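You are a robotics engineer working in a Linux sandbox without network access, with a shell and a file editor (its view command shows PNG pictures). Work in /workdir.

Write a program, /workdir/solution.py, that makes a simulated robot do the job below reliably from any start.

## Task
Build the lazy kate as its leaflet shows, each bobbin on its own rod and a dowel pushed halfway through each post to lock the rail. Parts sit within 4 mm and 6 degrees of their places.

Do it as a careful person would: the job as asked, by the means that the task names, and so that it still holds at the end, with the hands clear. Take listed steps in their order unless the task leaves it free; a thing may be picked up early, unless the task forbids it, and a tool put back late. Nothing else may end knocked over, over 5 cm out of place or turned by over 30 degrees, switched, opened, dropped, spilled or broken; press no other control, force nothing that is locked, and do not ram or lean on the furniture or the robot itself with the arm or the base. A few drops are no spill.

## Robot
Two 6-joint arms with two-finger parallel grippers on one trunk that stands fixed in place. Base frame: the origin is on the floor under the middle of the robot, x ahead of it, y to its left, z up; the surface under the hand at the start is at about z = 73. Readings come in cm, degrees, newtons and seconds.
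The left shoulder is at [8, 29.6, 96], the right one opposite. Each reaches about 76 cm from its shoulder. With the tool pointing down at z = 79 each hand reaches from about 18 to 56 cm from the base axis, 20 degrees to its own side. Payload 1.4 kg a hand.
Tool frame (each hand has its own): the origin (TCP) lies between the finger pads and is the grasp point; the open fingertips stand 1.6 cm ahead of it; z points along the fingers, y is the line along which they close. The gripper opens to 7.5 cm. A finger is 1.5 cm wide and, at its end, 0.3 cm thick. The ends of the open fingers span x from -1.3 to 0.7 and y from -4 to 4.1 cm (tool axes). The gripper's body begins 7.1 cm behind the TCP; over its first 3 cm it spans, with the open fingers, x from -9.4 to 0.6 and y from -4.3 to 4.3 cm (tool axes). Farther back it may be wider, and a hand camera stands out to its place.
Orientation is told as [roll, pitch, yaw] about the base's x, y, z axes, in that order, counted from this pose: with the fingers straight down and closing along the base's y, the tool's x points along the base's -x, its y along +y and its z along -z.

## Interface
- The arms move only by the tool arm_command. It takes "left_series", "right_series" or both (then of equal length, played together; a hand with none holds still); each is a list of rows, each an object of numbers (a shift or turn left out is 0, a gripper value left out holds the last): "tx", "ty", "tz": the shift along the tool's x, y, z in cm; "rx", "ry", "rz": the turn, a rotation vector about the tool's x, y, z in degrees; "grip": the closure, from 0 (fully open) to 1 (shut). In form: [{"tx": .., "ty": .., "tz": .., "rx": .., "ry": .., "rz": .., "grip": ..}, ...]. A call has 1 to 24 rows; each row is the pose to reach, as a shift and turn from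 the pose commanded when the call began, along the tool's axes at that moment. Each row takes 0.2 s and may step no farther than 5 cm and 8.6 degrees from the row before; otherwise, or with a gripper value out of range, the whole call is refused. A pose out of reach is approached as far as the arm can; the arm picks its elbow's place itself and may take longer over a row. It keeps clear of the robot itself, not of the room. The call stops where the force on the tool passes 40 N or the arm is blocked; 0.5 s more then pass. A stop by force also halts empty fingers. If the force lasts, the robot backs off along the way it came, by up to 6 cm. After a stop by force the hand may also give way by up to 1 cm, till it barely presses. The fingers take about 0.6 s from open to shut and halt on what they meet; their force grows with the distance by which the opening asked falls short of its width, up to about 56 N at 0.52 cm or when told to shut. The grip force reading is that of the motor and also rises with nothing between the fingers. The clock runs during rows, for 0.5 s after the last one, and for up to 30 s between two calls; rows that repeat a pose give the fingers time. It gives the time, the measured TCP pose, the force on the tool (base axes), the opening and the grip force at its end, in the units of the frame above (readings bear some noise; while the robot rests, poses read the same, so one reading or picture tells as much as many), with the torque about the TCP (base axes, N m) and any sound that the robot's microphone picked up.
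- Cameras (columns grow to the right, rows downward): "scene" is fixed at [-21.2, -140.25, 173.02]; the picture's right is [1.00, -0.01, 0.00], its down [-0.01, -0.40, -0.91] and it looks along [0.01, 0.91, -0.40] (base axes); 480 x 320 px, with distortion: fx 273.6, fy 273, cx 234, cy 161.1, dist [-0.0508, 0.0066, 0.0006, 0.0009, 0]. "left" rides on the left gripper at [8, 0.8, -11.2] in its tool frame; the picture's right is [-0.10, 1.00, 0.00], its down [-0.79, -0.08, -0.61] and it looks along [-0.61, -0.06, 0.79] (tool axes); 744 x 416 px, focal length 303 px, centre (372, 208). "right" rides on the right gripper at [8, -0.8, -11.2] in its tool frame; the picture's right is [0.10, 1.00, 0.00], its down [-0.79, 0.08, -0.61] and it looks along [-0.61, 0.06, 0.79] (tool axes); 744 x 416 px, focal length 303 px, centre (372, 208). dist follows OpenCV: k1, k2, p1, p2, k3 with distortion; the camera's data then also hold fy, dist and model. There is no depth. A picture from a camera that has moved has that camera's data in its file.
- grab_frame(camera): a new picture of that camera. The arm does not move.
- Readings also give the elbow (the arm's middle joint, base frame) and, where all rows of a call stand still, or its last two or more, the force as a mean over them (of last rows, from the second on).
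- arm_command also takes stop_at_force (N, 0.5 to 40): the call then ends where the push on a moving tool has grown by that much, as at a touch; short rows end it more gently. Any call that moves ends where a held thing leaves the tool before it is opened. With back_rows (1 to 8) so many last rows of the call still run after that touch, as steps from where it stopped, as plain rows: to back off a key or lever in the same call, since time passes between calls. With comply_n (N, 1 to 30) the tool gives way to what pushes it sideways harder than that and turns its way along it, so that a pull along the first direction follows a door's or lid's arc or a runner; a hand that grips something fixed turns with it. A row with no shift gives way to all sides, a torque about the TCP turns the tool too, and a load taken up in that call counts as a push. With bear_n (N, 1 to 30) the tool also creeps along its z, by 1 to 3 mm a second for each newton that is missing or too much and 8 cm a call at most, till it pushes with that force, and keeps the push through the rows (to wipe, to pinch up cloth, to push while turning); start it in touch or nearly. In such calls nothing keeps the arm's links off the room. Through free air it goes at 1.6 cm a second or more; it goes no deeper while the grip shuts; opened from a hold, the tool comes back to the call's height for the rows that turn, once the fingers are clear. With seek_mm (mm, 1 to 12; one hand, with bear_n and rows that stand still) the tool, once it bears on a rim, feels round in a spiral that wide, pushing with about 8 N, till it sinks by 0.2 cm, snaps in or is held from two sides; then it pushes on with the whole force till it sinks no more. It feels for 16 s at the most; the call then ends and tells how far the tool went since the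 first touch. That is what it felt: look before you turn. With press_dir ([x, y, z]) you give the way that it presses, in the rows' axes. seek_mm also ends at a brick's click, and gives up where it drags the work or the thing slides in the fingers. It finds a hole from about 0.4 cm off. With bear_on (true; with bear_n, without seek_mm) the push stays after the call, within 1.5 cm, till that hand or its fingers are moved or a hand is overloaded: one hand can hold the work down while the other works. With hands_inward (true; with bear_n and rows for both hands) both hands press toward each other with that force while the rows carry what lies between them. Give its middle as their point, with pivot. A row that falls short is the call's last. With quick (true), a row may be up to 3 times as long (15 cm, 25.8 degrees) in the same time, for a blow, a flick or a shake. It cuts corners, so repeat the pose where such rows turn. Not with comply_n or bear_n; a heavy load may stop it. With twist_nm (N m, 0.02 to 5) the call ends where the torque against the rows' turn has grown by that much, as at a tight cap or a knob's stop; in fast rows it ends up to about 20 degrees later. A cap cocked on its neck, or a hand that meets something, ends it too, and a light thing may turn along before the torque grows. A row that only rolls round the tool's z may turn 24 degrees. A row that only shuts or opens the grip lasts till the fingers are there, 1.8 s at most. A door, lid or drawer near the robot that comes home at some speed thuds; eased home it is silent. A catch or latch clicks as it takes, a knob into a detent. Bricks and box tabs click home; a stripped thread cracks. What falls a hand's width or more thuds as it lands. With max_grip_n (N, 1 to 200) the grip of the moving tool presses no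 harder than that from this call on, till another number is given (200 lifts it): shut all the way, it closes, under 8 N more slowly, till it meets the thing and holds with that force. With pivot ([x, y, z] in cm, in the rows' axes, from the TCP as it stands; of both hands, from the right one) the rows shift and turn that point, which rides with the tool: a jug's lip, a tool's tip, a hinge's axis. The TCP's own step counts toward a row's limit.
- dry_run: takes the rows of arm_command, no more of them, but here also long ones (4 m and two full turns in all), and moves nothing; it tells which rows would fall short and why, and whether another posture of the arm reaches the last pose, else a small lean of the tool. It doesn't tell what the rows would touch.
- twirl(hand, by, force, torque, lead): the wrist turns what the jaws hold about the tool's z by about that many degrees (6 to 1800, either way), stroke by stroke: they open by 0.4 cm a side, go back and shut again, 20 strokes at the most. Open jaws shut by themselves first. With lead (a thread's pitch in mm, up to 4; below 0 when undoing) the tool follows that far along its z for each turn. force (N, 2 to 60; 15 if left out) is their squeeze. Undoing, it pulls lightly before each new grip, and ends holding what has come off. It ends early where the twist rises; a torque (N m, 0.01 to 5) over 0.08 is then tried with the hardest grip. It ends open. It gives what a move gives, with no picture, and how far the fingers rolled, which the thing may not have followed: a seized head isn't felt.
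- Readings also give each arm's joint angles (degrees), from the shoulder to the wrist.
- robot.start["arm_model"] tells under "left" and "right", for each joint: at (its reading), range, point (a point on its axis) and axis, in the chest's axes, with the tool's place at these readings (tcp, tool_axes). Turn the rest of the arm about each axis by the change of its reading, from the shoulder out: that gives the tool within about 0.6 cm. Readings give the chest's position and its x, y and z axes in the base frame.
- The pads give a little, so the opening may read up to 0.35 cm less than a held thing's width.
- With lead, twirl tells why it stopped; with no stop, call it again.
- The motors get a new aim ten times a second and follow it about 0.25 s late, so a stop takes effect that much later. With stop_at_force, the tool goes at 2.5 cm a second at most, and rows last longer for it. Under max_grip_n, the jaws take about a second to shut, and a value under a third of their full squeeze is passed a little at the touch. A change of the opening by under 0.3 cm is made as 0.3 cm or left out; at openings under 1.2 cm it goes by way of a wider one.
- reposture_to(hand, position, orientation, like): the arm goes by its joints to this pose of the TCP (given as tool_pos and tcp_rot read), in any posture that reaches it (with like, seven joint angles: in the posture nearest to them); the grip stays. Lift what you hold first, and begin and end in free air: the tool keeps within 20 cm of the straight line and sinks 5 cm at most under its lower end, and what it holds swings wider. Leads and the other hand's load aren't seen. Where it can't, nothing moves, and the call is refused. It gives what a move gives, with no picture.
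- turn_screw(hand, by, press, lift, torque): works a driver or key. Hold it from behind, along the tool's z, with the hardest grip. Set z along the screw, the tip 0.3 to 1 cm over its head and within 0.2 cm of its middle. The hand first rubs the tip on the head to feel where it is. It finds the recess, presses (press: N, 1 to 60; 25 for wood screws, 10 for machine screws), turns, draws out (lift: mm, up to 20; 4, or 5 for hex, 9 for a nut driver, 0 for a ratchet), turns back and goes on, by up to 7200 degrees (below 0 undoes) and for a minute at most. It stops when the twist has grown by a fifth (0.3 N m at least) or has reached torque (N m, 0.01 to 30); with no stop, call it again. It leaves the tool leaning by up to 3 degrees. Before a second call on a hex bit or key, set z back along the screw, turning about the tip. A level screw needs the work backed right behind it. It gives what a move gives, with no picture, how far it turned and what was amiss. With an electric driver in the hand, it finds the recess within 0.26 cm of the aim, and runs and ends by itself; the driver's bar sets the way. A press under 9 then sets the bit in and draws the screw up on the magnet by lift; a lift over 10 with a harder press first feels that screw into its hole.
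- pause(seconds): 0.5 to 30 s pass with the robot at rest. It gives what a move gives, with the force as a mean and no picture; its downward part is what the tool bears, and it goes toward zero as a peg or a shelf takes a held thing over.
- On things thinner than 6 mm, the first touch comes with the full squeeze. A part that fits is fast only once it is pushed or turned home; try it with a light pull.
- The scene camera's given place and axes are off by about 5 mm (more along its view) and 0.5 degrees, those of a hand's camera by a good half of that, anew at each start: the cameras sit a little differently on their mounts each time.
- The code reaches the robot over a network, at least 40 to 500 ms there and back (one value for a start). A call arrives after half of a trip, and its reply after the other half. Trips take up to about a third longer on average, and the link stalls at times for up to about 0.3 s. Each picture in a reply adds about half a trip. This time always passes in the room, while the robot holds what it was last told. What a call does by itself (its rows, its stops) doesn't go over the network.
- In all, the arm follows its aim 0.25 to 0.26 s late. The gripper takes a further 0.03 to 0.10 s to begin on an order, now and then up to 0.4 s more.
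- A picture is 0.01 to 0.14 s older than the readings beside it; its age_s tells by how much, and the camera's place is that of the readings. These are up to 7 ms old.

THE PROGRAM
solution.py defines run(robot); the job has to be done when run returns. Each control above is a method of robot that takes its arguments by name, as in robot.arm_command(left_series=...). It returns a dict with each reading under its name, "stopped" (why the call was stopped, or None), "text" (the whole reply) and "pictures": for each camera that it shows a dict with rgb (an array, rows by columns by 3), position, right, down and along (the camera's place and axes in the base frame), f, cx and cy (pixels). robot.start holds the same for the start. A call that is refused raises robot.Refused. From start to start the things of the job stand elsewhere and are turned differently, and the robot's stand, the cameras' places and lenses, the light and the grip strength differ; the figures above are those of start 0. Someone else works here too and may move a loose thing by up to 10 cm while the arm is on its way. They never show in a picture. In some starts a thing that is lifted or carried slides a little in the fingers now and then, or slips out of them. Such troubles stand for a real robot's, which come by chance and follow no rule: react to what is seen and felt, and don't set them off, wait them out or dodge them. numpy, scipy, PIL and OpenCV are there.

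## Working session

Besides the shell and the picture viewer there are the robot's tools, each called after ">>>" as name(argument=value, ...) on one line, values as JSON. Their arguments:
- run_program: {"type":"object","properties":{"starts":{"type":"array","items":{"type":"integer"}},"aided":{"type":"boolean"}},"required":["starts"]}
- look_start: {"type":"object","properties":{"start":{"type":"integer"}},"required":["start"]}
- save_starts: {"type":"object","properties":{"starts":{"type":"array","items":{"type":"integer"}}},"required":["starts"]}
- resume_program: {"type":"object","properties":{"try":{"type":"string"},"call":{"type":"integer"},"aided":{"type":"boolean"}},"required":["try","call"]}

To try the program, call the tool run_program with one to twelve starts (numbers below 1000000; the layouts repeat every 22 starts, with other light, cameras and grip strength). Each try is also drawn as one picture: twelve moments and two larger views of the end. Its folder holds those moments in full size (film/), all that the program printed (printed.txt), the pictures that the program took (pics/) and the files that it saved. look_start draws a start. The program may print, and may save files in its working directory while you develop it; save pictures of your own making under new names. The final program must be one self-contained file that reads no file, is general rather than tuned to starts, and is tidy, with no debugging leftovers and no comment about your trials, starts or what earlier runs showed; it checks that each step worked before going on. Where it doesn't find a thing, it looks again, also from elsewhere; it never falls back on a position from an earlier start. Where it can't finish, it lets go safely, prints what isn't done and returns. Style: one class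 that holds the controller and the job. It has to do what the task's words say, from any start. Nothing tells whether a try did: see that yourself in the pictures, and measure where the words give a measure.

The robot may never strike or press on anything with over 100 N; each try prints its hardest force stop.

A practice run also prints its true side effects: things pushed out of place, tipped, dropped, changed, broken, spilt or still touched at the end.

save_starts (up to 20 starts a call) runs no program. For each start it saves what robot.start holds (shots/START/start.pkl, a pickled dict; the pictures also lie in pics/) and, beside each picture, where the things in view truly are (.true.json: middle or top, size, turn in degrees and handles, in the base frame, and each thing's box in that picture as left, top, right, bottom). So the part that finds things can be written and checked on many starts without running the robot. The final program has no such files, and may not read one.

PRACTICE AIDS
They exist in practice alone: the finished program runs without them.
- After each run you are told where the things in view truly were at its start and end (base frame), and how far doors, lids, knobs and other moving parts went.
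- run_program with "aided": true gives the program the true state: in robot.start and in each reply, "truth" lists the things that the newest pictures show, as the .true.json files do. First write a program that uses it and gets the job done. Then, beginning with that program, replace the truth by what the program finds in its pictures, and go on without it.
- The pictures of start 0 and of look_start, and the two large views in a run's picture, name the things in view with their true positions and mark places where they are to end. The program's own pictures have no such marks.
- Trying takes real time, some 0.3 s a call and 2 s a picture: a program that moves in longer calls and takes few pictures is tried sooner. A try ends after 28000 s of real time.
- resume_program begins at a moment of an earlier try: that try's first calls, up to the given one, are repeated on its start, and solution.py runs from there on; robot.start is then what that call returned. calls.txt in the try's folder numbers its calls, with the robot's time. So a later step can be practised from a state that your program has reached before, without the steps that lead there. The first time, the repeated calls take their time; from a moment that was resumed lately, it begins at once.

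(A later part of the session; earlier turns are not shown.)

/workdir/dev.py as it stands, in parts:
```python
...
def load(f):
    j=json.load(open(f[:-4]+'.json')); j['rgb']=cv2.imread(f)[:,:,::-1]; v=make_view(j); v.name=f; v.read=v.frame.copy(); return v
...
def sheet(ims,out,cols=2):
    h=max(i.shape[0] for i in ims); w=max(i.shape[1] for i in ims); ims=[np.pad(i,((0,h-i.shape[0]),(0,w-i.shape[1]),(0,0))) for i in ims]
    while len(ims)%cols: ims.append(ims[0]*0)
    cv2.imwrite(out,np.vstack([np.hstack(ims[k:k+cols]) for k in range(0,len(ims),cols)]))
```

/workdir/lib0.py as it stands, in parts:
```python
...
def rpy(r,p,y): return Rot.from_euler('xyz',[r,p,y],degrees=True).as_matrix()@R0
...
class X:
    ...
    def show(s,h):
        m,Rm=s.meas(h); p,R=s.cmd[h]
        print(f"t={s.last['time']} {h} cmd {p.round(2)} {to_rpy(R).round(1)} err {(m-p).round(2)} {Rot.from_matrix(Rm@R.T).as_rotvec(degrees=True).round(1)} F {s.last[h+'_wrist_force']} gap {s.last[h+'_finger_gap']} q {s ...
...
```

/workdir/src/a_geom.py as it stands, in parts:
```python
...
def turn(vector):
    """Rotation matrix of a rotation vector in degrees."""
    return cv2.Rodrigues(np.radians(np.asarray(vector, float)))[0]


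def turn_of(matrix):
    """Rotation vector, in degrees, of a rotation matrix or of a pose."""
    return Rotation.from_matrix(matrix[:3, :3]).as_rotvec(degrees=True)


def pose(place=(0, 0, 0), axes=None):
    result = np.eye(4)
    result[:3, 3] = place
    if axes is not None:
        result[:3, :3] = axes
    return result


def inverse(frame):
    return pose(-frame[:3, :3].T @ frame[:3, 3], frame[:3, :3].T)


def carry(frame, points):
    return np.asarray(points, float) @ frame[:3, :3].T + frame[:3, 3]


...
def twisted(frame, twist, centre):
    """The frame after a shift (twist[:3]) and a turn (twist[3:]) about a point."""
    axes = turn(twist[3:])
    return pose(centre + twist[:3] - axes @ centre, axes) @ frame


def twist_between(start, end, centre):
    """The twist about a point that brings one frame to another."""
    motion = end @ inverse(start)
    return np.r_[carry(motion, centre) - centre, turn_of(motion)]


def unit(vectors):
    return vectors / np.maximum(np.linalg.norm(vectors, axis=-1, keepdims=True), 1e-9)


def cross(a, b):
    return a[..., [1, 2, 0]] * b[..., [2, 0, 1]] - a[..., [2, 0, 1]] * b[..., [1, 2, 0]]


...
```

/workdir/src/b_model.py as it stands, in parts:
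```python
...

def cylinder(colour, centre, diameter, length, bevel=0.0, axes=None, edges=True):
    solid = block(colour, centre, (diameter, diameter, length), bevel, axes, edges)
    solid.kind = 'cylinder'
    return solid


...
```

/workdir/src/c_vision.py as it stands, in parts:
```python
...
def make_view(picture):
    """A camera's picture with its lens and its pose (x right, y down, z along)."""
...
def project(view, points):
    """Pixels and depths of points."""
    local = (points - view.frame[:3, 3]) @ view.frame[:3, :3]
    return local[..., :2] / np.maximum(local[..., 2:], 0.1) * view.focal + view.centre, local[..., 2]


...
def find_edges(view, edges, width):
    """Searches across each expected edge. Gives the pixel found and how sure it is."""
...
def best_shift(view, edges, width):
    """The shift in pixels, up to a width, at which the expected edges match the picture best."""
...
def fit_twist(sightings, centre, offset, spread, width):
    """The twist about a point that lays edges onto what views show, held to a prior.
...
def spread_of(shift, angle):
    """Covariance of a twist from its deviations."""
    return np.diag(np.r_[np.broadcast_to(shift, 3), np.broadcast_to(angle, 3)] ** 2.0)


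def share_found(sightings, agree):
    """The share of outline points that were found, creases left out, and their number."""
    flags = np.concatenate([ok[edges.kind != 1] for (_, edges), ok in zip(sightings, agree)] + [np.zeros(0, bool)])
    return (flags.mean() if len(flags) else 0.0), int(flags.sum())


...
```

```bash
cd /workdir/src; cat > d_arm.py <<'E'
# ---------------------------------------------------------------- the arms

TOOL_DOWN = np.diag([-1.0, 1.0, -1.0])
FULL_GAP = 7.5
CAMERA_IN_TOOL = np.array([8.0, 0.0, -11.2])

# A finger's outline from its own camera, as (x, y beyond the pad, z) in the tool frame.
FINGER_BACK = np.array([(0.6, 0.31, 1.55), (0.6, 0.455, 0.8), (0.6, 0.6, -0.11), (0.6, 0.745, -0.9),
                        (0.6, 0.985, -1.65), (0.6, 1.265, -2.3), (0.6, 1.5, -2.95), (0.6, 1.745, -3.45)])
FINGER_PAD = np.array([(0.5, 0.05, 1.6), (-0.45, 0.05, 1.6), (-0.9, 0.055, 1.16), (-1.27, 0.06, 0.77),
                       (-1.6, 0.05, 0.33), (-1.96, 0.065, -0.04), (-2.33, 0.08, -0.4)])
FINGER_ROOT = np.array([(0.6, 2.7, -5.2), (0.6, 2.9, -7), (-9.4, 2.9, -7), (-9.4, 0, -6), (-5, 0, -3.4), (0.6, 0, -7)])
# Balls (x, y, z, radius) that cover one finger and the rest of the hand.
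FINGER_BALLS = np.array([(x, radius, z, radius) for z, radius, xs in [
    (1.38, 0.22, (0.4, 0.0, -0.4)), (0.6, 0.27, (0.35, -0.4, -1.1)), (-0.5, 0.38, (0.25, -0.9, -2.0)),
    (-1.9, 0.58, (0.05, -1.5, -3.0)), (-3.5, 0.9, (-0.25, -2.3, -4.3)), (-5.6, 1.35, (-0.7, -3.2, -5.7, -8.1))]
    for x in xs])
HAND_BALLS = np.array([(x, y, -8.2, 1.6) for x in (-0.9, -3.3, -5.7, -8.0) for y in (-3.4, -1.1, 1.1, 3.4)]
                      + [(-4.4, 0, -11.5, 3.2), (-4.4, 0, -14.5, 3.2), (-4.4, 0, -17.5, 3.5), (-8.0, 0, -11, 1.8),
                         (0.5, 0, -12.7, 1.0), (3, 0, -12.6, 1.1), (5.5, 0, -12.4, 1.3), (8.6, 0, -12.1, 2.6)])


def tool_axes(tilt, heading, roll=0.0):
    """Axes of a tool that leans forward from pointing down, towards a heading, rolled about its own z."""
    return turn((0, 0, heading)) @ turn((0, -tilt, 0)) @ TOOL_DOWN @ turn((0, 0, roll))


def spin(axis, angles):
    """Rotation matrices about one of the three axes."""
    cosine, sine = np.cos(np.radians(angles)), np.sin(np.radians(angles))
    result = np.zeros(np.shape(angles) + (3, 3))
    first, second = (axis + 1) % 3, (axis + 2) % 3
    result[..., axis, axis] = 1
    result[..., first, first] = result[..., second, second] = cosine
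    result[..., second, first], result[..., first, second] = sine, -sine
    return result


def make_linkage(model, chest):
    """The arm's links in its reference posture: upper arm up, forearm ahead, tool down. Joints count from there."""
    joints, reference = [0, 1, 3, 4, 5, 6], np.array([0, 0, 90, 90, 90, 0])
    points = np.vstack([np.array(model['point'])[joints], model['tcp']]) + chest
    axes = unit(np.array(model['axis'], float)[joints])
    for k, change in enumerate(reference - np.array(model['at'])[joints]):
        motion = twisted(np.eye(4), np.r_[0, 0, 0, axes[k] * change], points[k])
        points[k:], axes[k:] = carry(motion, points[k:]), axes[k:] @ motion[:3, :3].T
    points[4, :2] = points[5, :2]
    limits = (np.array(model['range'])[joints] - reference[:, None]) * np.sign(axes.sum(1))[:, None]
    return SimpleNamespace(foot=points[0], links=np.diff(points[[0, 1, 2, 3, 4, 6]], axis=0), limits=np.sort(limits))


def forward(linkage, joints):
    """Tool poses for joint angles (any number by 6), with a point on each joint's axis and the axes."""
    joints = np.asarray(joints, float)
    frames = [spin(2, joints[..., 0])]
    for k, axis in enumerate((1, 1, 1, 0, 2)):
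        frames.append(frames[-1] @ spin(axis, joints[..., k + 1]))
    points = [np.broadcast_to(linkage.foot, joints.shape[:-1] + (3,))]
    for k, link in zip((0, 1, 2, 3, 5), linkage.links):
        points.append(points[-1] + frames[k] @ link)
    tool = np.zeros(joints.shape[:-1] + (4, 4))
    tool[..., :3, :3], tool[..., :3, 3], tool[..., 3, 3] = frames[5] @ TOOL_DOWN, points[5], 1
    axes = [frame[..., axis] for frame, axis in zip(frames, (2, 1, 1, 1, 0, 2))]
    return tool, np.stack(points[:5] + points[4:5], -2), np.stack(axes, -2)


def backward(linkage, tools):
    """Joint angles, elbow up, for tool poses. Out of reach, the arm comes out stretched."""
    axes = tools[..., :3, :3] @ TOOL_DOWN
    wrist = tools[..., :3, 3] - axes @ linkage.links[4] - linkage.foot
    swing = np.degrees(np.arctan2(wrist[..., 1], wrist[..., 0]))
    local = spin(2, -swing) @ axes
    pitch = np.arctan2(local[..., 0, 2], local[..., 2, 2])
    side = -np.arcsin(np.clip(local[..., 1, 2], -1, 1))
    roll = np.arctan2(local[..., 1, 0], local[..., 1, 1])
    offset, upper, fore, drop = linkage.links[:4, 2] + 1j * linkage.links[:4, 0]
    span = wrist[..., 2] + 1j * np.hypot(wrist[..., 0], wrist[..., 1]) - offset - drop * np.exp(1j * pitch)
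    bend = np.arccos(np.clip((abs(span) ** 2 - abs(upper) ** 2 - abs(fore) ** 2) / (2 * abs(upper * fore)), -1, 1))
    elbow = bend - np.angle(fore / upper)
    shoulder = np.angle(span / (upper + fore * np.exp(1j * elbow)))
    rest = np.degrees(np.stack([shoulder, elbow, pitch - shoulder - elbow, side, roll], -1))
    return np.concatenate([swing[..., None], rest], -1)


def joint_room(linkage, joints):
    """Degrees left before the nearest joint limit or a nearly stretched elbow."""
    stretched = -np.degrees(np.arctan2(linkage.links[2, 0], linkage.links[2, 2]))
    room = np.minimum(joints - linkage.limits[:, 0], linkage.limits[:, 1] - joints)
    room[..., 2] = np.minimum(room[..., 2], joints[..., 2] - stretched - 16)
    room[..., 4] -= 10
    return room.min(-1)


def sag_torques(points, axes):
    """Roughly the torque that the arm's own weight puts on each joint, in N m."""
    centres = np.array([(points[1] + points[2]) / 2, (points[2] + points[3]) / 2, points[4], points[4] - 6 * axes[5]])
    weights = np.array([15, 10, 4.5, 9]) * (np.array([1, 2, 3, 5]) >= np.arange(6)[:, None])
    moments = (cross(centres - points[:, None], -Z) * weights[..., None]).sum(1) / 100
    return (moments * axes).sum(1)


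def hand_balls(gap):
    finger = FINGER_BALLS + (0, gap / 2, 0, 0)
    return np.vstack([finger, finger * (1, -1, 1, 1), HAND_BALLS])


def shape_balls(solids):
    """Balls that roughly fill a shape."""
    balls = []
    for solid in solids:
        if solid.colour == 'hole':
            continue
        radius = min(solid.half.min(), 1.2)
        counts = np.ceil((solid.half - radius) / max(radius, 0.5) - 0.05).astype(int) + 1
        spans = [np.linspace(radius - half, half - radius, count) for half, count in zip(solid.half, counts)]
        grid = np.stack(np.meshgrid(*spans), -1).reshape(-1, 3)
        if solid.kind == 'cylinder':
            rim = np.abs(grid[:, :2]).max(1) > solid.half[0] - radius - 1e-6
            grid = grid[rim]
            grid[:, :2] = unit(grid[:, :2]) * (solid.half[0] - radius)
        balls.append(np.column_stack([carry(solid.frame, grid), np.full(len(grid), radius)]))
    return np.vstack(balls)


def place_balls(frames, balls):
    """Balls carried by each of some poses."""
    centres = balls[:, :3] @ np.swapaxes(frames[..., :3, :3], -1, -2) + frames[..., None, :3, 3]
    return np.concatenate([centres, np.broadcast_to(balls[:, 3:], centres.shape[:-1] + (1,))], -1)


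def link_balls(points):
    """Balls along the upper arm, the forearm and the wrist, from the joints' points."""
    steps = [(1, 0.5, 4.5), (1, 0.75, 4.5), (1, 1.0, 5.5), (2, 0.2, 5.0), (2, 0.4, 4.0), (2, 0.6, 4.0), (2, 0.8, 4.0),
             (2, 1.0, 4.8), (3, 0.6, 5.0), (3, 1.0, 5.8)]
    centres = np.stack([points[..., k, :] * (1 - share) + points[..., k + 1, :] * share for k, share, _ in steps], -2)
    radii = np.broadcast_to(np.array(steps)[:, 2:], centres.shape[:-1] + (1,))
    return np.concatenate([centres, radii], -1)


def clearance(balls, bodies, horizon=6.0):
    """For each set of balls, its least distance from some bodies, up to a horizon."""
    flat = balls.reshape(-1, 4)
    least = np.full(len(flat), horizon)
    low, high = (flat[:, :3] - flat[:, 3:] - horizon).T.copy(), (flat[:, :3] + flat[:, 3:] + horizon).T.copy()
    for thing in bodies:
        for solid in thing.solids:
            if solid.colour == 'hole':
                continue
            frame = thing.frame @ solid.frame
            extent = np.abs(frame[:3, :3]) @ solid.half
            near = np.flatnonzero(low[2] < frame[2, 3] + extent[2])
            for axis in (1, 0):
                near = near[(low[axis, near] < frame[axis, 3] + extent[axis])
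                            & (high[axis, near] > frame[axis, 3] - extent[axis])]
            if not len(near):
                continue
            local = np.abs((flat[near, :3] - frame[:3, 3]) @ frame[:3, :3])
            if solid.kind == 'cylinder':
                local[:, 0] = local[:, 1] = np.hypot(local[:, 0], local[:, 1])
            beyond = (local - solid.half)[:, int(solid.kind == 'cylinder'):]
            distance = np.linalg.norm(np.maximum(beyond, 0), axis=1) + np.minimum(beyond.max(1), 0)
            least[near] = np.minimum(least[near], distance - flat[near, 3])
    return least.reshape(balls.shape[:-1]).min(-1)


def ball_clearance(balls, others):
    """For each set of balls, its least distance from one other set."""
    squares = (balls[..., :3] ** 2).sum(-1)[..., None] + (others[:, :3] ** 2).sum(-1) - 2 * balls[..., :3] @ others[:, :3].T
    return (np.sqrt(np.maximum(squares, 0)) - balls[..., 3:] - others[:, 3]).min((-1, -2))


def hide_balls(view, balls):
    """Marks what some balls cover in a view as hidden."""
    mask = view.hidden.astype(np.uint8)
    for (pixel, depth), radius in zip(zip(*project(view, balls[:, :3])), balls[:, 3]):
        if depth > radius and np.abs(pixel).max() < 2000:
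            cv2.circle(mask, tuple(pixel.astype(int)), int((radius + 0.3) * view.focal / depth), 1, -1)
    view.hidden = mask > 0


def hide_fingers(view, tool, gap):
    """Marks what a hand's own fingers cover in its view as hidden."""
    mask = np.zeros(view.hidden.shape, np.uint8)
    pieces = [np.array([(x, y, z) for x in (-9.4, 0.7) for y in (-6.5, 6.5) for z in (-6.1, -9)])]
    for sign in (-1, 1):
        for corners in (np.vstack([FINGER_BACK[:4], FINGER_PAD]), np.vstack([FINGER_BACK[3:], FINGER_PAD[-1:], FINGER_ROOT])):
            pieces.append((corners + (0, gap / 2, 0)) * (1, sign, 1))
    for corners in pieces:
        cv2.fillConvexPoly(mask, cv2.convexHull(project(view, carry(tool, corners))[0].round().astype(np.int32)), 1)
    view.hidden = cv2.dilate(mask, np.ones((7, 7), np.uint8)) > 0


def finger_edges(view, gap):
    """The fingers' edges, for a view whose pose is given in the tool frame."""
    points, normals = [], []
    for sign in (-1, 1):
        for line, outward in ((FINGER_BACK, 1), (FINGER_PAD, -1)):
            line = (line + (0, gap / 2, 0)) * (1, sign, 1)
            for start, end in zip(line[:-1], line[1:]):
                across = unit(np.subtract(*project(view, np.array([end, start]))[0]))[::-1] * (1, -1)
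                points += [start + (end - start) * share for share in (0.15, 0.38, 0.62, 0.85)]
                normals += [across * np.sign(across[0] * sign * outward)] * 4
        tip = np.array([(0.6, sign * (gap / 2 + y), 1.6) for y in (0.12, 0.15, 0.18, 0.21, 0.24)])
        points, normals = points + list(tip), normals + [np.array([0.0, -1.0])] * len(tip)
    count = len(points)
    return SimpleNamespace(points=np.array(points), normal=np.array(normals), kind=np.zeros(count, int),
                           contrast=np.tile([-1.0, 0, 0], (count, 1)), strength=np.full(count, 0.4))


def fit_mount(views, gaps, nominal):
    """Where a camera truly sits in its tool's frame, from the fingers in its pictures. None if they don't show."""
    views = [SimpleNamespace(**{**vars(view), 'frame': nominal, 'hidden': np.zeros_like(view.hidden)}) for view in views]
    best = (0.45, None)
    for depth in (-0.7, 0.0, 0.7):
        mount = nominal @ pose((0, 0, depth))
        views[0].frame = mount
        shift = best_shift(views[0], finger_edges(views[0], gaps[0]), 30)
        mount = mount @ pose(np.r_[-shift * (14.5 - depth) / views[0].focal, 0])
        for width in (8, 5, 3, 2, 2):
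            for view in views:
                view.frame = mount
            sightings = [(view, finger_edges(view, gap)) for view, gap in zip(views, gaps)]
            twist, _, agree = fit_twist(sightings, mount[:3, 3], -twist_between(nominal, mount, mount[:3, 3]),
                                        spread_of(0.5, 0.15), width)
            mount = inverse(twisted(np.eye(4), twist, mount[:3, 3])) @ mount
        best = max(best, (share_found(sightings, agree)[0], mount), key=lambda pair: pair[0])
    return best[1]


E
cd ..; cat > t5.py <<'E'
from dev import *
from lib0 import rpy
out=[];ims=[]
for s in range(22):
    d=pickle.load(open(f'shots/{s}/start.pkl','rb'))
    for h in('left','right'):
        v=make_view(d['pictures'][h]); T=pose(d[h+'_tool_pos'],rpy(*d[h+'_tcp_rot'])); nom=inverse(T)@v.frame
        Lk=make_linkage(d['arm_model'][h],np.array([0,0,96.])); q=backward(Lk,T)
        if s==0: print(Lk,q,d[h+'_joint angles'],np.abs(forward(Lk,q)[0]-T).max())
        m=fit_mount([v],[7.5],nom)
        if m is None: print(s,h,'none'); continue
        out.append(np.r_[m[:3,3]-nom[:3,3],turn_of(m@inverse(nom))])
        v.frame=m; e=finger_edges(v,7.5); f,su=find_edges(v,e,2); miss=((f-project(v,e.points)[0])*e.normal).sum(1)
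        print(s,h[0],out[-1].round(2)[:3],(np.abs(miss)<1).mean().round(2),end='; ')
        out[-1]=np.r_[out[-1],miss]
        if s in(0,6):
            hide_fingers(v,np.eye(4),7.5); im=v.rgb[:,:,::-1].copy(); im[v.hidden]=im[v.hidden]*.7+(0,60,0); ims.append(im.astype(np.uint8)[120:])
out=np.array(out); print(); print(out[:,:6].mean(0),out[:,:6].std(0),out[::2,:3].mean(0),out[1::2,:3].mean(0)); print(np.median(out[:,6:],0).round(1))
sheet(ims,'v/a.png')
E
python3 t5.py
```

```text
namespace(foot=array([ 6.  , 30.  , 91.91]), links=array([[  2.  ,   0.  ,   4.09],
       [ -0.  ,  -0.01,  26.4 ],
       [ 24.51,   0.  ,   6.  ],
       [ -0.01,   0.  ,  -7.4 ],
       [ -4.4 ,   0.  , -16.63]]), limits=array([[-173.,  148.],
       [ -88.,  118.],
       [ -88.,   85.],
       [-178.,   -2.],
       [ -88.,   88.],
       [-118.,  118.]])) [-11.62   7.07   4.08 -11.31   0.24  11.32] [11.6, 7.1, 0.0, 94.1, 78.7, 90.2, 11.3] 0.003248076710193004
0 l [-0.18 -0.02 -0.08] 0.97; namespace(foot=array([  6.  , -30.  ,  91.91]), links=array([[  2.  ,   0.01,   4.09],
       [  0.  ,  -0.  ,  26.4 ],
       [ 24.49,  -0.  ,   6.  ],
       [ -0.  ,   0.  ,  -7.4 ],
       [ -4.4 ,  -0.  , -16.63]]), limits=array([[-148.,  173.],
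       [ -88.,  118.],
       [ -88.,   85.],
       [-178.,   -2.],
       [ -88.,   88.],
       [-118.,  118.]])) [ 48.85  26.59 -14.36 -12.61   0.33 -48.65] [48.8, 26.6, 0.0, 75.6, 77.5, 89.7, 48.6] 0.002149290818366012
0 r [-0.68  0.22  0.63] 0.98; 1 l [-0.01 -0.22  0.01] 0.96; 1 r [-0.37 -0.02 -0.35] 0.97; 2 l [ 0.29  0.25 -0.23] 0.9; 2 r [-0.03  0.24 -0.08] 0.99; 3 l [-0.05  0.06  0.04] 0.98; 3 r [-0.03  0.21 -0.04] 0.94; 4 l [-0.07  0.13  0.13] 0.94; 4 r [-0.21 -0.36 -0.04] 0.96; 5 l [ 0.16  0.16 -0.4 ] 0.96; 5 r [ 0.02 -0.09 -0.43] 0.98; 6 l [ 0.24 -0.41 -0.46] 0.93; 6 r [-0.58  0.03 -0.51] 0.96; 7 l [-0.25 -0.12  0.31] 0.9; 7 r [ 0.1   0.22 -0.06] 0.96; 8 l [-0.05  0.15 -0.24] 0.93; 8 r [-0.19  0.21 -0.2 ] 1.0; 9 l [ 0.23 -0.07 -0.46] 0.89; 9 r [ 0.07  0.08 -0.36] 0.93; 10 l [ 0.2   0.2  -0.39] 0.95; 10 r [ 0.64 -0.02 -0.59] 0.95; 11 l [ 0.17  0.21 -0.43] 0.96; 11 r [ 0.09  0.05 -0.15] 0.99; 12 l [-0.    0.12 -0.31] 0.97; 12 r [ 0.03 -0.01 -0.32] 0.98; 13 l [ 0.4   0.14 -0.17] 0.93; 13 r [ 0.16  0.16 -0.71] 0.96; 14 l [-0.3   0.04  0.24] 0.94; 14 r [ 0.38 -0.4  -0.38] 0.98; 15 l [ 0.16  0.   -0.62] 0.98; 15 r [ 0.02 -0.16 -0.08] 0.99; 16 l [ 0.27  0.02 -0.23] 0.98; 16 r [0.22 0.03 0.18] 0.92; 17 l [-0.38  0.05  0.35] 0.91; 17 r [ 0.03 -0.12  0.26] 0.99; 18 l [ 0.07 -0.13 -0.26] 0.99; 18 r [ 0.19 -0.09 -0.45] 0.97; 19 l [ 0.34  0.28 -0.29] 0.93; 19 r [ 0.01 -0.19 -0.12] 0.96; 20 l [ 0.08  0.06 -0.52] 0.96; 20 r [0.01 0.04 0.32] 0.96; 21 l [ 0.1  -0.32 -0.05] 0.96; 21 r [ 0.08 -0.05  0.25] 0.96; 
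[ 0.03  0.01 -0.17 -0.01  0.11  0.01] [0.25 0.18 0.3  0.11 0.05 0.06] [ 0.06  0.03 -0.18] [-0.   -0.   -0.15]
[-0.  -0.  -0.1 -0.1 -0.1 -0.  -0.   0.1  0.1  0.1  0.   0.  -0.3 -0.5 -0.3 -0.   0.1  0.1  0.  -0.   0.   0.2  0.4  0.5  0.5  0.4  0.2  0.1 -0.1 -0.1 -0.2 -0.2 -0.
  0.1  0.1  0.1  0.   0.   0.1  0.1  0.   0.1  0.1  0.1  0.2  0.2  0.2  0.1  0.1 -0.  -0.1 -0.2 -1.  -0.8 -0.6 -0.4 -0.4  0.1  0.1  0.  -0.  -0.   0.   0.1  0.1  0.1
  0.1  0.1  0.  -0.3 -0.5 -0.3 -0.1  0.1  0.  -0.  -0.   0.   0.2  0.3  0.5  0.5  0.3  0.2  0.1 -0.4 -0.2 -0.2 -0.1 -0.   0.   0.1  0.1  0.   0.1  0.1  0.1  0.1  0.1
  0.1  0.1  0.1  0.2  0.2  0.1  0.1 -0.  -0.  -0.1 -1.1 -1.  -0.7 -0.4 -0.4]
```

View /workdir/v/a.png

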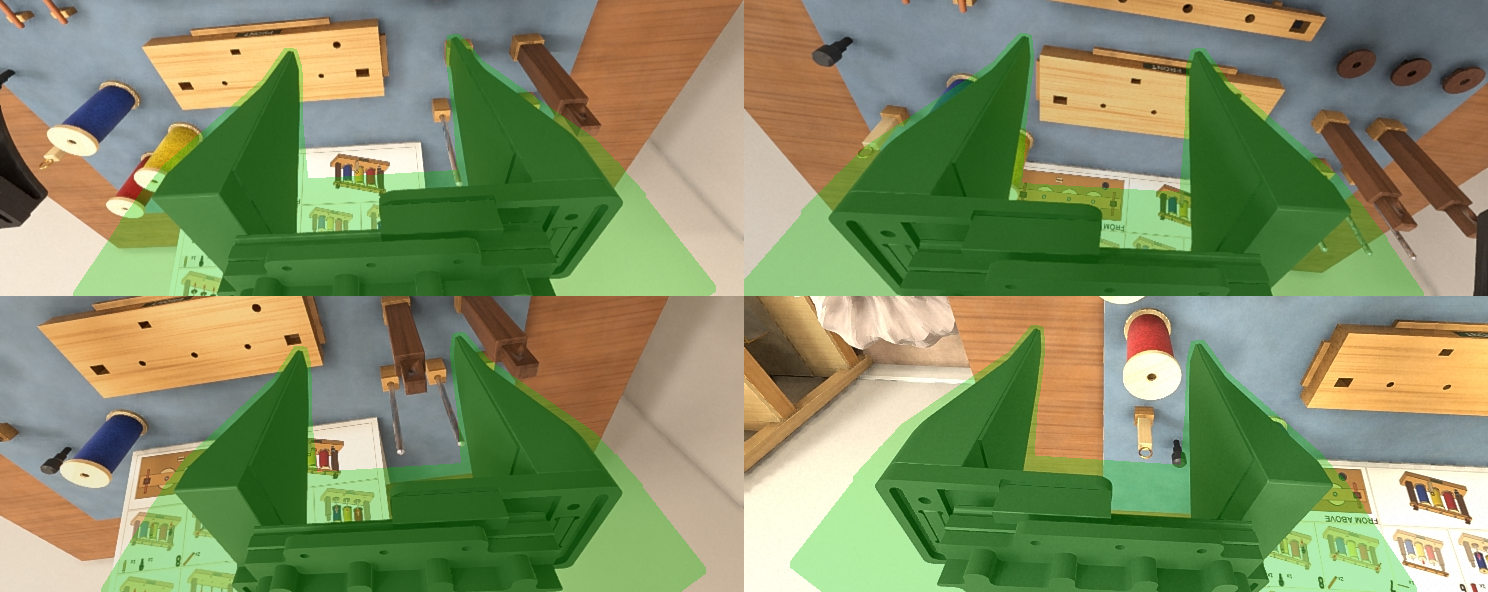

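```bash
cd /workdir; ls; ls src runs; wc -l src/*
```

```text
ba.py
base0.py
cams.pkl
dev.py
kin0.py
lib0.py
mont.py
pics
rough.py
runs
shots
solution.py
src
start0
t1.py
t2.py
t3.py
t4.py
t5.py
tab.py
v
runs:
002_start1
004_start0
005_start0
006_start0
007_start0
007_start3
008_start0

src:
a_geom.py
b_model.py
c_vision.py
d_arm.py
   70 src/a_geom.py
   78 src/b_model.py
  288 src/c_vision.py
  229 src/d_arm.py
  665 total
```

```bash
cd /workdir; cat src/a_geom.py src/b_model.py
```

```text
"""Builds the lazy kate with two soft arms, guided by their hand cameras.

Lengths are in cm and angles in degrees. Poses are 4 x 4 matrices. The kit's frame has its origin on the mat
under the middle of the base, with x towards the leaflet, y to the left and z up.
"""
from types import SimpleNamespace

import cv2
import numpy as np
from scipy.spatial.transform import Rotation

X, Y, Z = np.eye(3)


# ---------------------------------------------------------------- poses

def turn(vector):
    """Rotation matrix of a rotation vector in degrees."""
    return cv2.Rodrigues(np.radians(np.asarray(vector, float)))[0]


def turn_of(matrix):
    """Rotation vector, in degrees, of a rotation matrix or of a pose."""
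    return Rotation.from_matrix(matrix[:3, :3]).as_rotvec(degrees=True)


def pose(place=(0, 0, 0), axes=None):
    result = np.eye(4)
    result[:3, 3] = place
    if axes is not None:
        result[:3, :3] = axes
    return result


def inverse(frame):
    return pose(-frame[:3, :3].T @ frame[:3, 3], frame[:3, :3].T)


def carry(frame, points):
    return np.asarray(points, float) @ frame[:3, :3].T + frame[:3, 3]


def shifted(frame, shift):
    return pose(frame[:3, 3] + shift, frame[:3, :3])


def twisted(frame, twist, centre):
    """The frame after a shift (twist[:3]) and a turn (twist[3:]) about a point."""
    axes = turn(twist[3:])
    return pose(centre + twist[:3] - axes @ centre, axes) @ frame


def twist_between(start, end, centre):
    """The twist about a point that brings one frame to another."""
    motion = end @ inverse(start)
    return np.r_[carry(motion, centre) - centre, turn_of(motion)]


def unit(vectors):
    return vectors / np.maximum(np.linalg.norm(vectors, axis=-1, keepdims=True), 1e-9)


def cross(a, b):
    return a[..., [1, 2, 0]] * b[..., [2, 0, 1]] - a[..., [2, 0, 1]] * b[..., [1, 2, 0]]


def angle_between(a, b):
    return float(np.degrees(np.arccos(np.clip(unit(a) @ unit(b), -1, 1))))


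# ---------------------------------------------------------------- the kit's shapes

COLOURS = {
    'mat': (110, 140, 165), 'table': (175, 115, 70), 'pine': (225, 172, 100), 'walnut': (100, 60, 38),
    'leather': (115, 68, 50), 'cherry': (195, 115, 70), 'steel': (125, 120, 115), 'maple': (220, 195, 140),
    'red': (160, 35, 40), 'yellow': (190, 160, 25), 'blue': (30, 50, 125), 'black': (42, 42, 44),
    'paper': (235, 228, 210), 'hole': (60, 42, 26), 'room': (200, 188, 175),
}


def block(colour, centre, size, bevel=0.0, axes=None, edges=True):
    return SimpleNamespace(kind='block', colour=colour, frame=pose(centre, axes), half=np.array(size) / 2,
                           bevel=bevel, edges=edges)


def cylinder(colour, centre, diameter, length, bevel=0.0, axes=None, edges=True):
    solid = block(colour, centre, (diameter, diameter, length), bevel, axes, edges)
    solid.kind = 'cylinder'
    return solid


def hole(centre, size, axes=None):
    """The mouth of a hole in a face: round for one size, else rectangular."""
    half = np.r_[np.broadcast_to(size, 2), 0] / 2
    return SimpleNamespace(kind='slot' if np.ndim(size) else 'bore', colour='hole', frame=pose(centre, axes),
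                           half=half, bevel=0.0, edges=True)


def body(name, solids, frame=None):
    return SimpleNamespace(name=name, solids=solids, frame=np.eye(4) if frame is None else frame)


FLIP = turn((180, 0, 0))
BASE_TOP = 2.4
ROW_X = 1.2
POST_Y = 12.8
ROD_Y = 7.0
GUIDE_HOLE = (-3.7, -3.5)
PEG_HOLE = (-3.5, 10.0)
POST_STANDS = [(0, 26), (0, 35)]
ROD_STANDS = [(10, 24), (10, 30.5), (10, 37)]
WASHER_STANDS = [(-10, 23), (-10, 30.5), (-10, 38)]
DOWEL_STANDS = [(-12.5, -24), (-12.5, -30)]
GUIDE_STAND = (10, -37)
PEG_STAND = (-11, -37)
RAIL_STAND = (-14, 0)

BASE = [block('pine', (0, 0, 1.2), (11.2, 31, 2.4)),
        *[hole((ROW_X, y, BASE_TOP), (1.42, 1.82)) for y in (-POST_Y, POST_Y)],
        *[hole((ROW_X, y, BASE_TOP), 0.78) for y in (-ROD_Y, 0, ROD_Y)],
        hole((*GUIDE_HOLE, BASE_TOP), (0.83, 1.23)), hole((*PEG_HOLE, BASE_TOP), 1.03)]
BOARD = [block('mat', (9, 0, -0.45), (58, 86, 0.9)),
         block('pine', (-6.05, 0, 0.3), (0.7, 18.6, 0.6)),
         *[block('pine', (0, y, 0.3), (6.7, 0.75, 0.6)) for y in (-15.97, 15.97)],
         *[block('pine', (x, y, 1.0), (2.9, 3.3, 2.0)) for x, y in POST_STANDS],
         *[block('pine', (x, y, 1.5), (2.3, 2.3, 3.0)) for x, y in ROD_STANDS],
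         block('pine', (*GUIDE_STAND, 0.85), (2.3, 2.7, 1.7)),
         block('pine', (*PEG_STAND, 0.85), (2.5, 2.5, 1.7)), hole((*PEG_STAND, 1.7), 1.1),
         *[block('pine', (x + dx, y, 0.75), (0.8, 1.9, 1.5), edges=False) for x, y in DOWEL_STANDS for dx in (-2, 2)],
         *[block('pine', (RAIL_STAND[0], y, 0.4), (3.6, 0.8, 0.8), edges=False) for y in (-10, 10)]]
POST = [block('walnut', (0, 0, 0.9), (1.4, 1.8, 1.8)), block('walnut', (0, 0, 7.4), (2.38, 2.78, 11.2), 0.15),
        block('walnut', (0, 0, 14.7), (1.4, 1.8, 3.4), 0.05)]
ROD = [cylinder('steel', (0, 0, 7.5), 0.78, 15, 0.15)]
WASHER = [cylinder('leather', (0, 0, 0.25), 4.18, 0.48), hole((0, 0, 0.5), 0.95)]
DOWEL = [cylinder('cherry', (0, 0, 3.2), 0.7, 6.4, 0.1)]
RAIL = [block('pine', (0, 0, 0.6), (3, 30, 1.2)),
        *[hole((0, y, 1.2), (1.49, 1.88)) for y in (-POST_Y, POST_Y)],
        *[hole((0, y, 1.2), 1.06) for y in (-ROD_Y, 0, ROD_Y)]]
GUIDE = [block('maple', (0, 0, 0.75), (0.8, 1.2, 1.5)), block('maple', (0, 0, 4.05), (1.38, 1.8, 5.1), 0.15)]
PEG = [cylinder('black', (0, 0, 0.8), 0.97, 1.6, 0.1), cylinder('black', (0, 0, 2.15), 1.38, 1.3, 0.1),
       cylinder('black', (0, 0, 3.7), 2.18, 2.0, 0.3)]


def bobbin_shape(colour):
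    return [cylinder('maple', (0, 0, 0.25), 5.58, 0.5), cylinder(colour, (0, 0, 5), 4.82, 9),
            cylinder('maple', (0, 0, 9.75), 5.58, 0.5), hole((0, 0, 10), 0.85), hole((0, 0, 0), 0.85, FLIP)]
```

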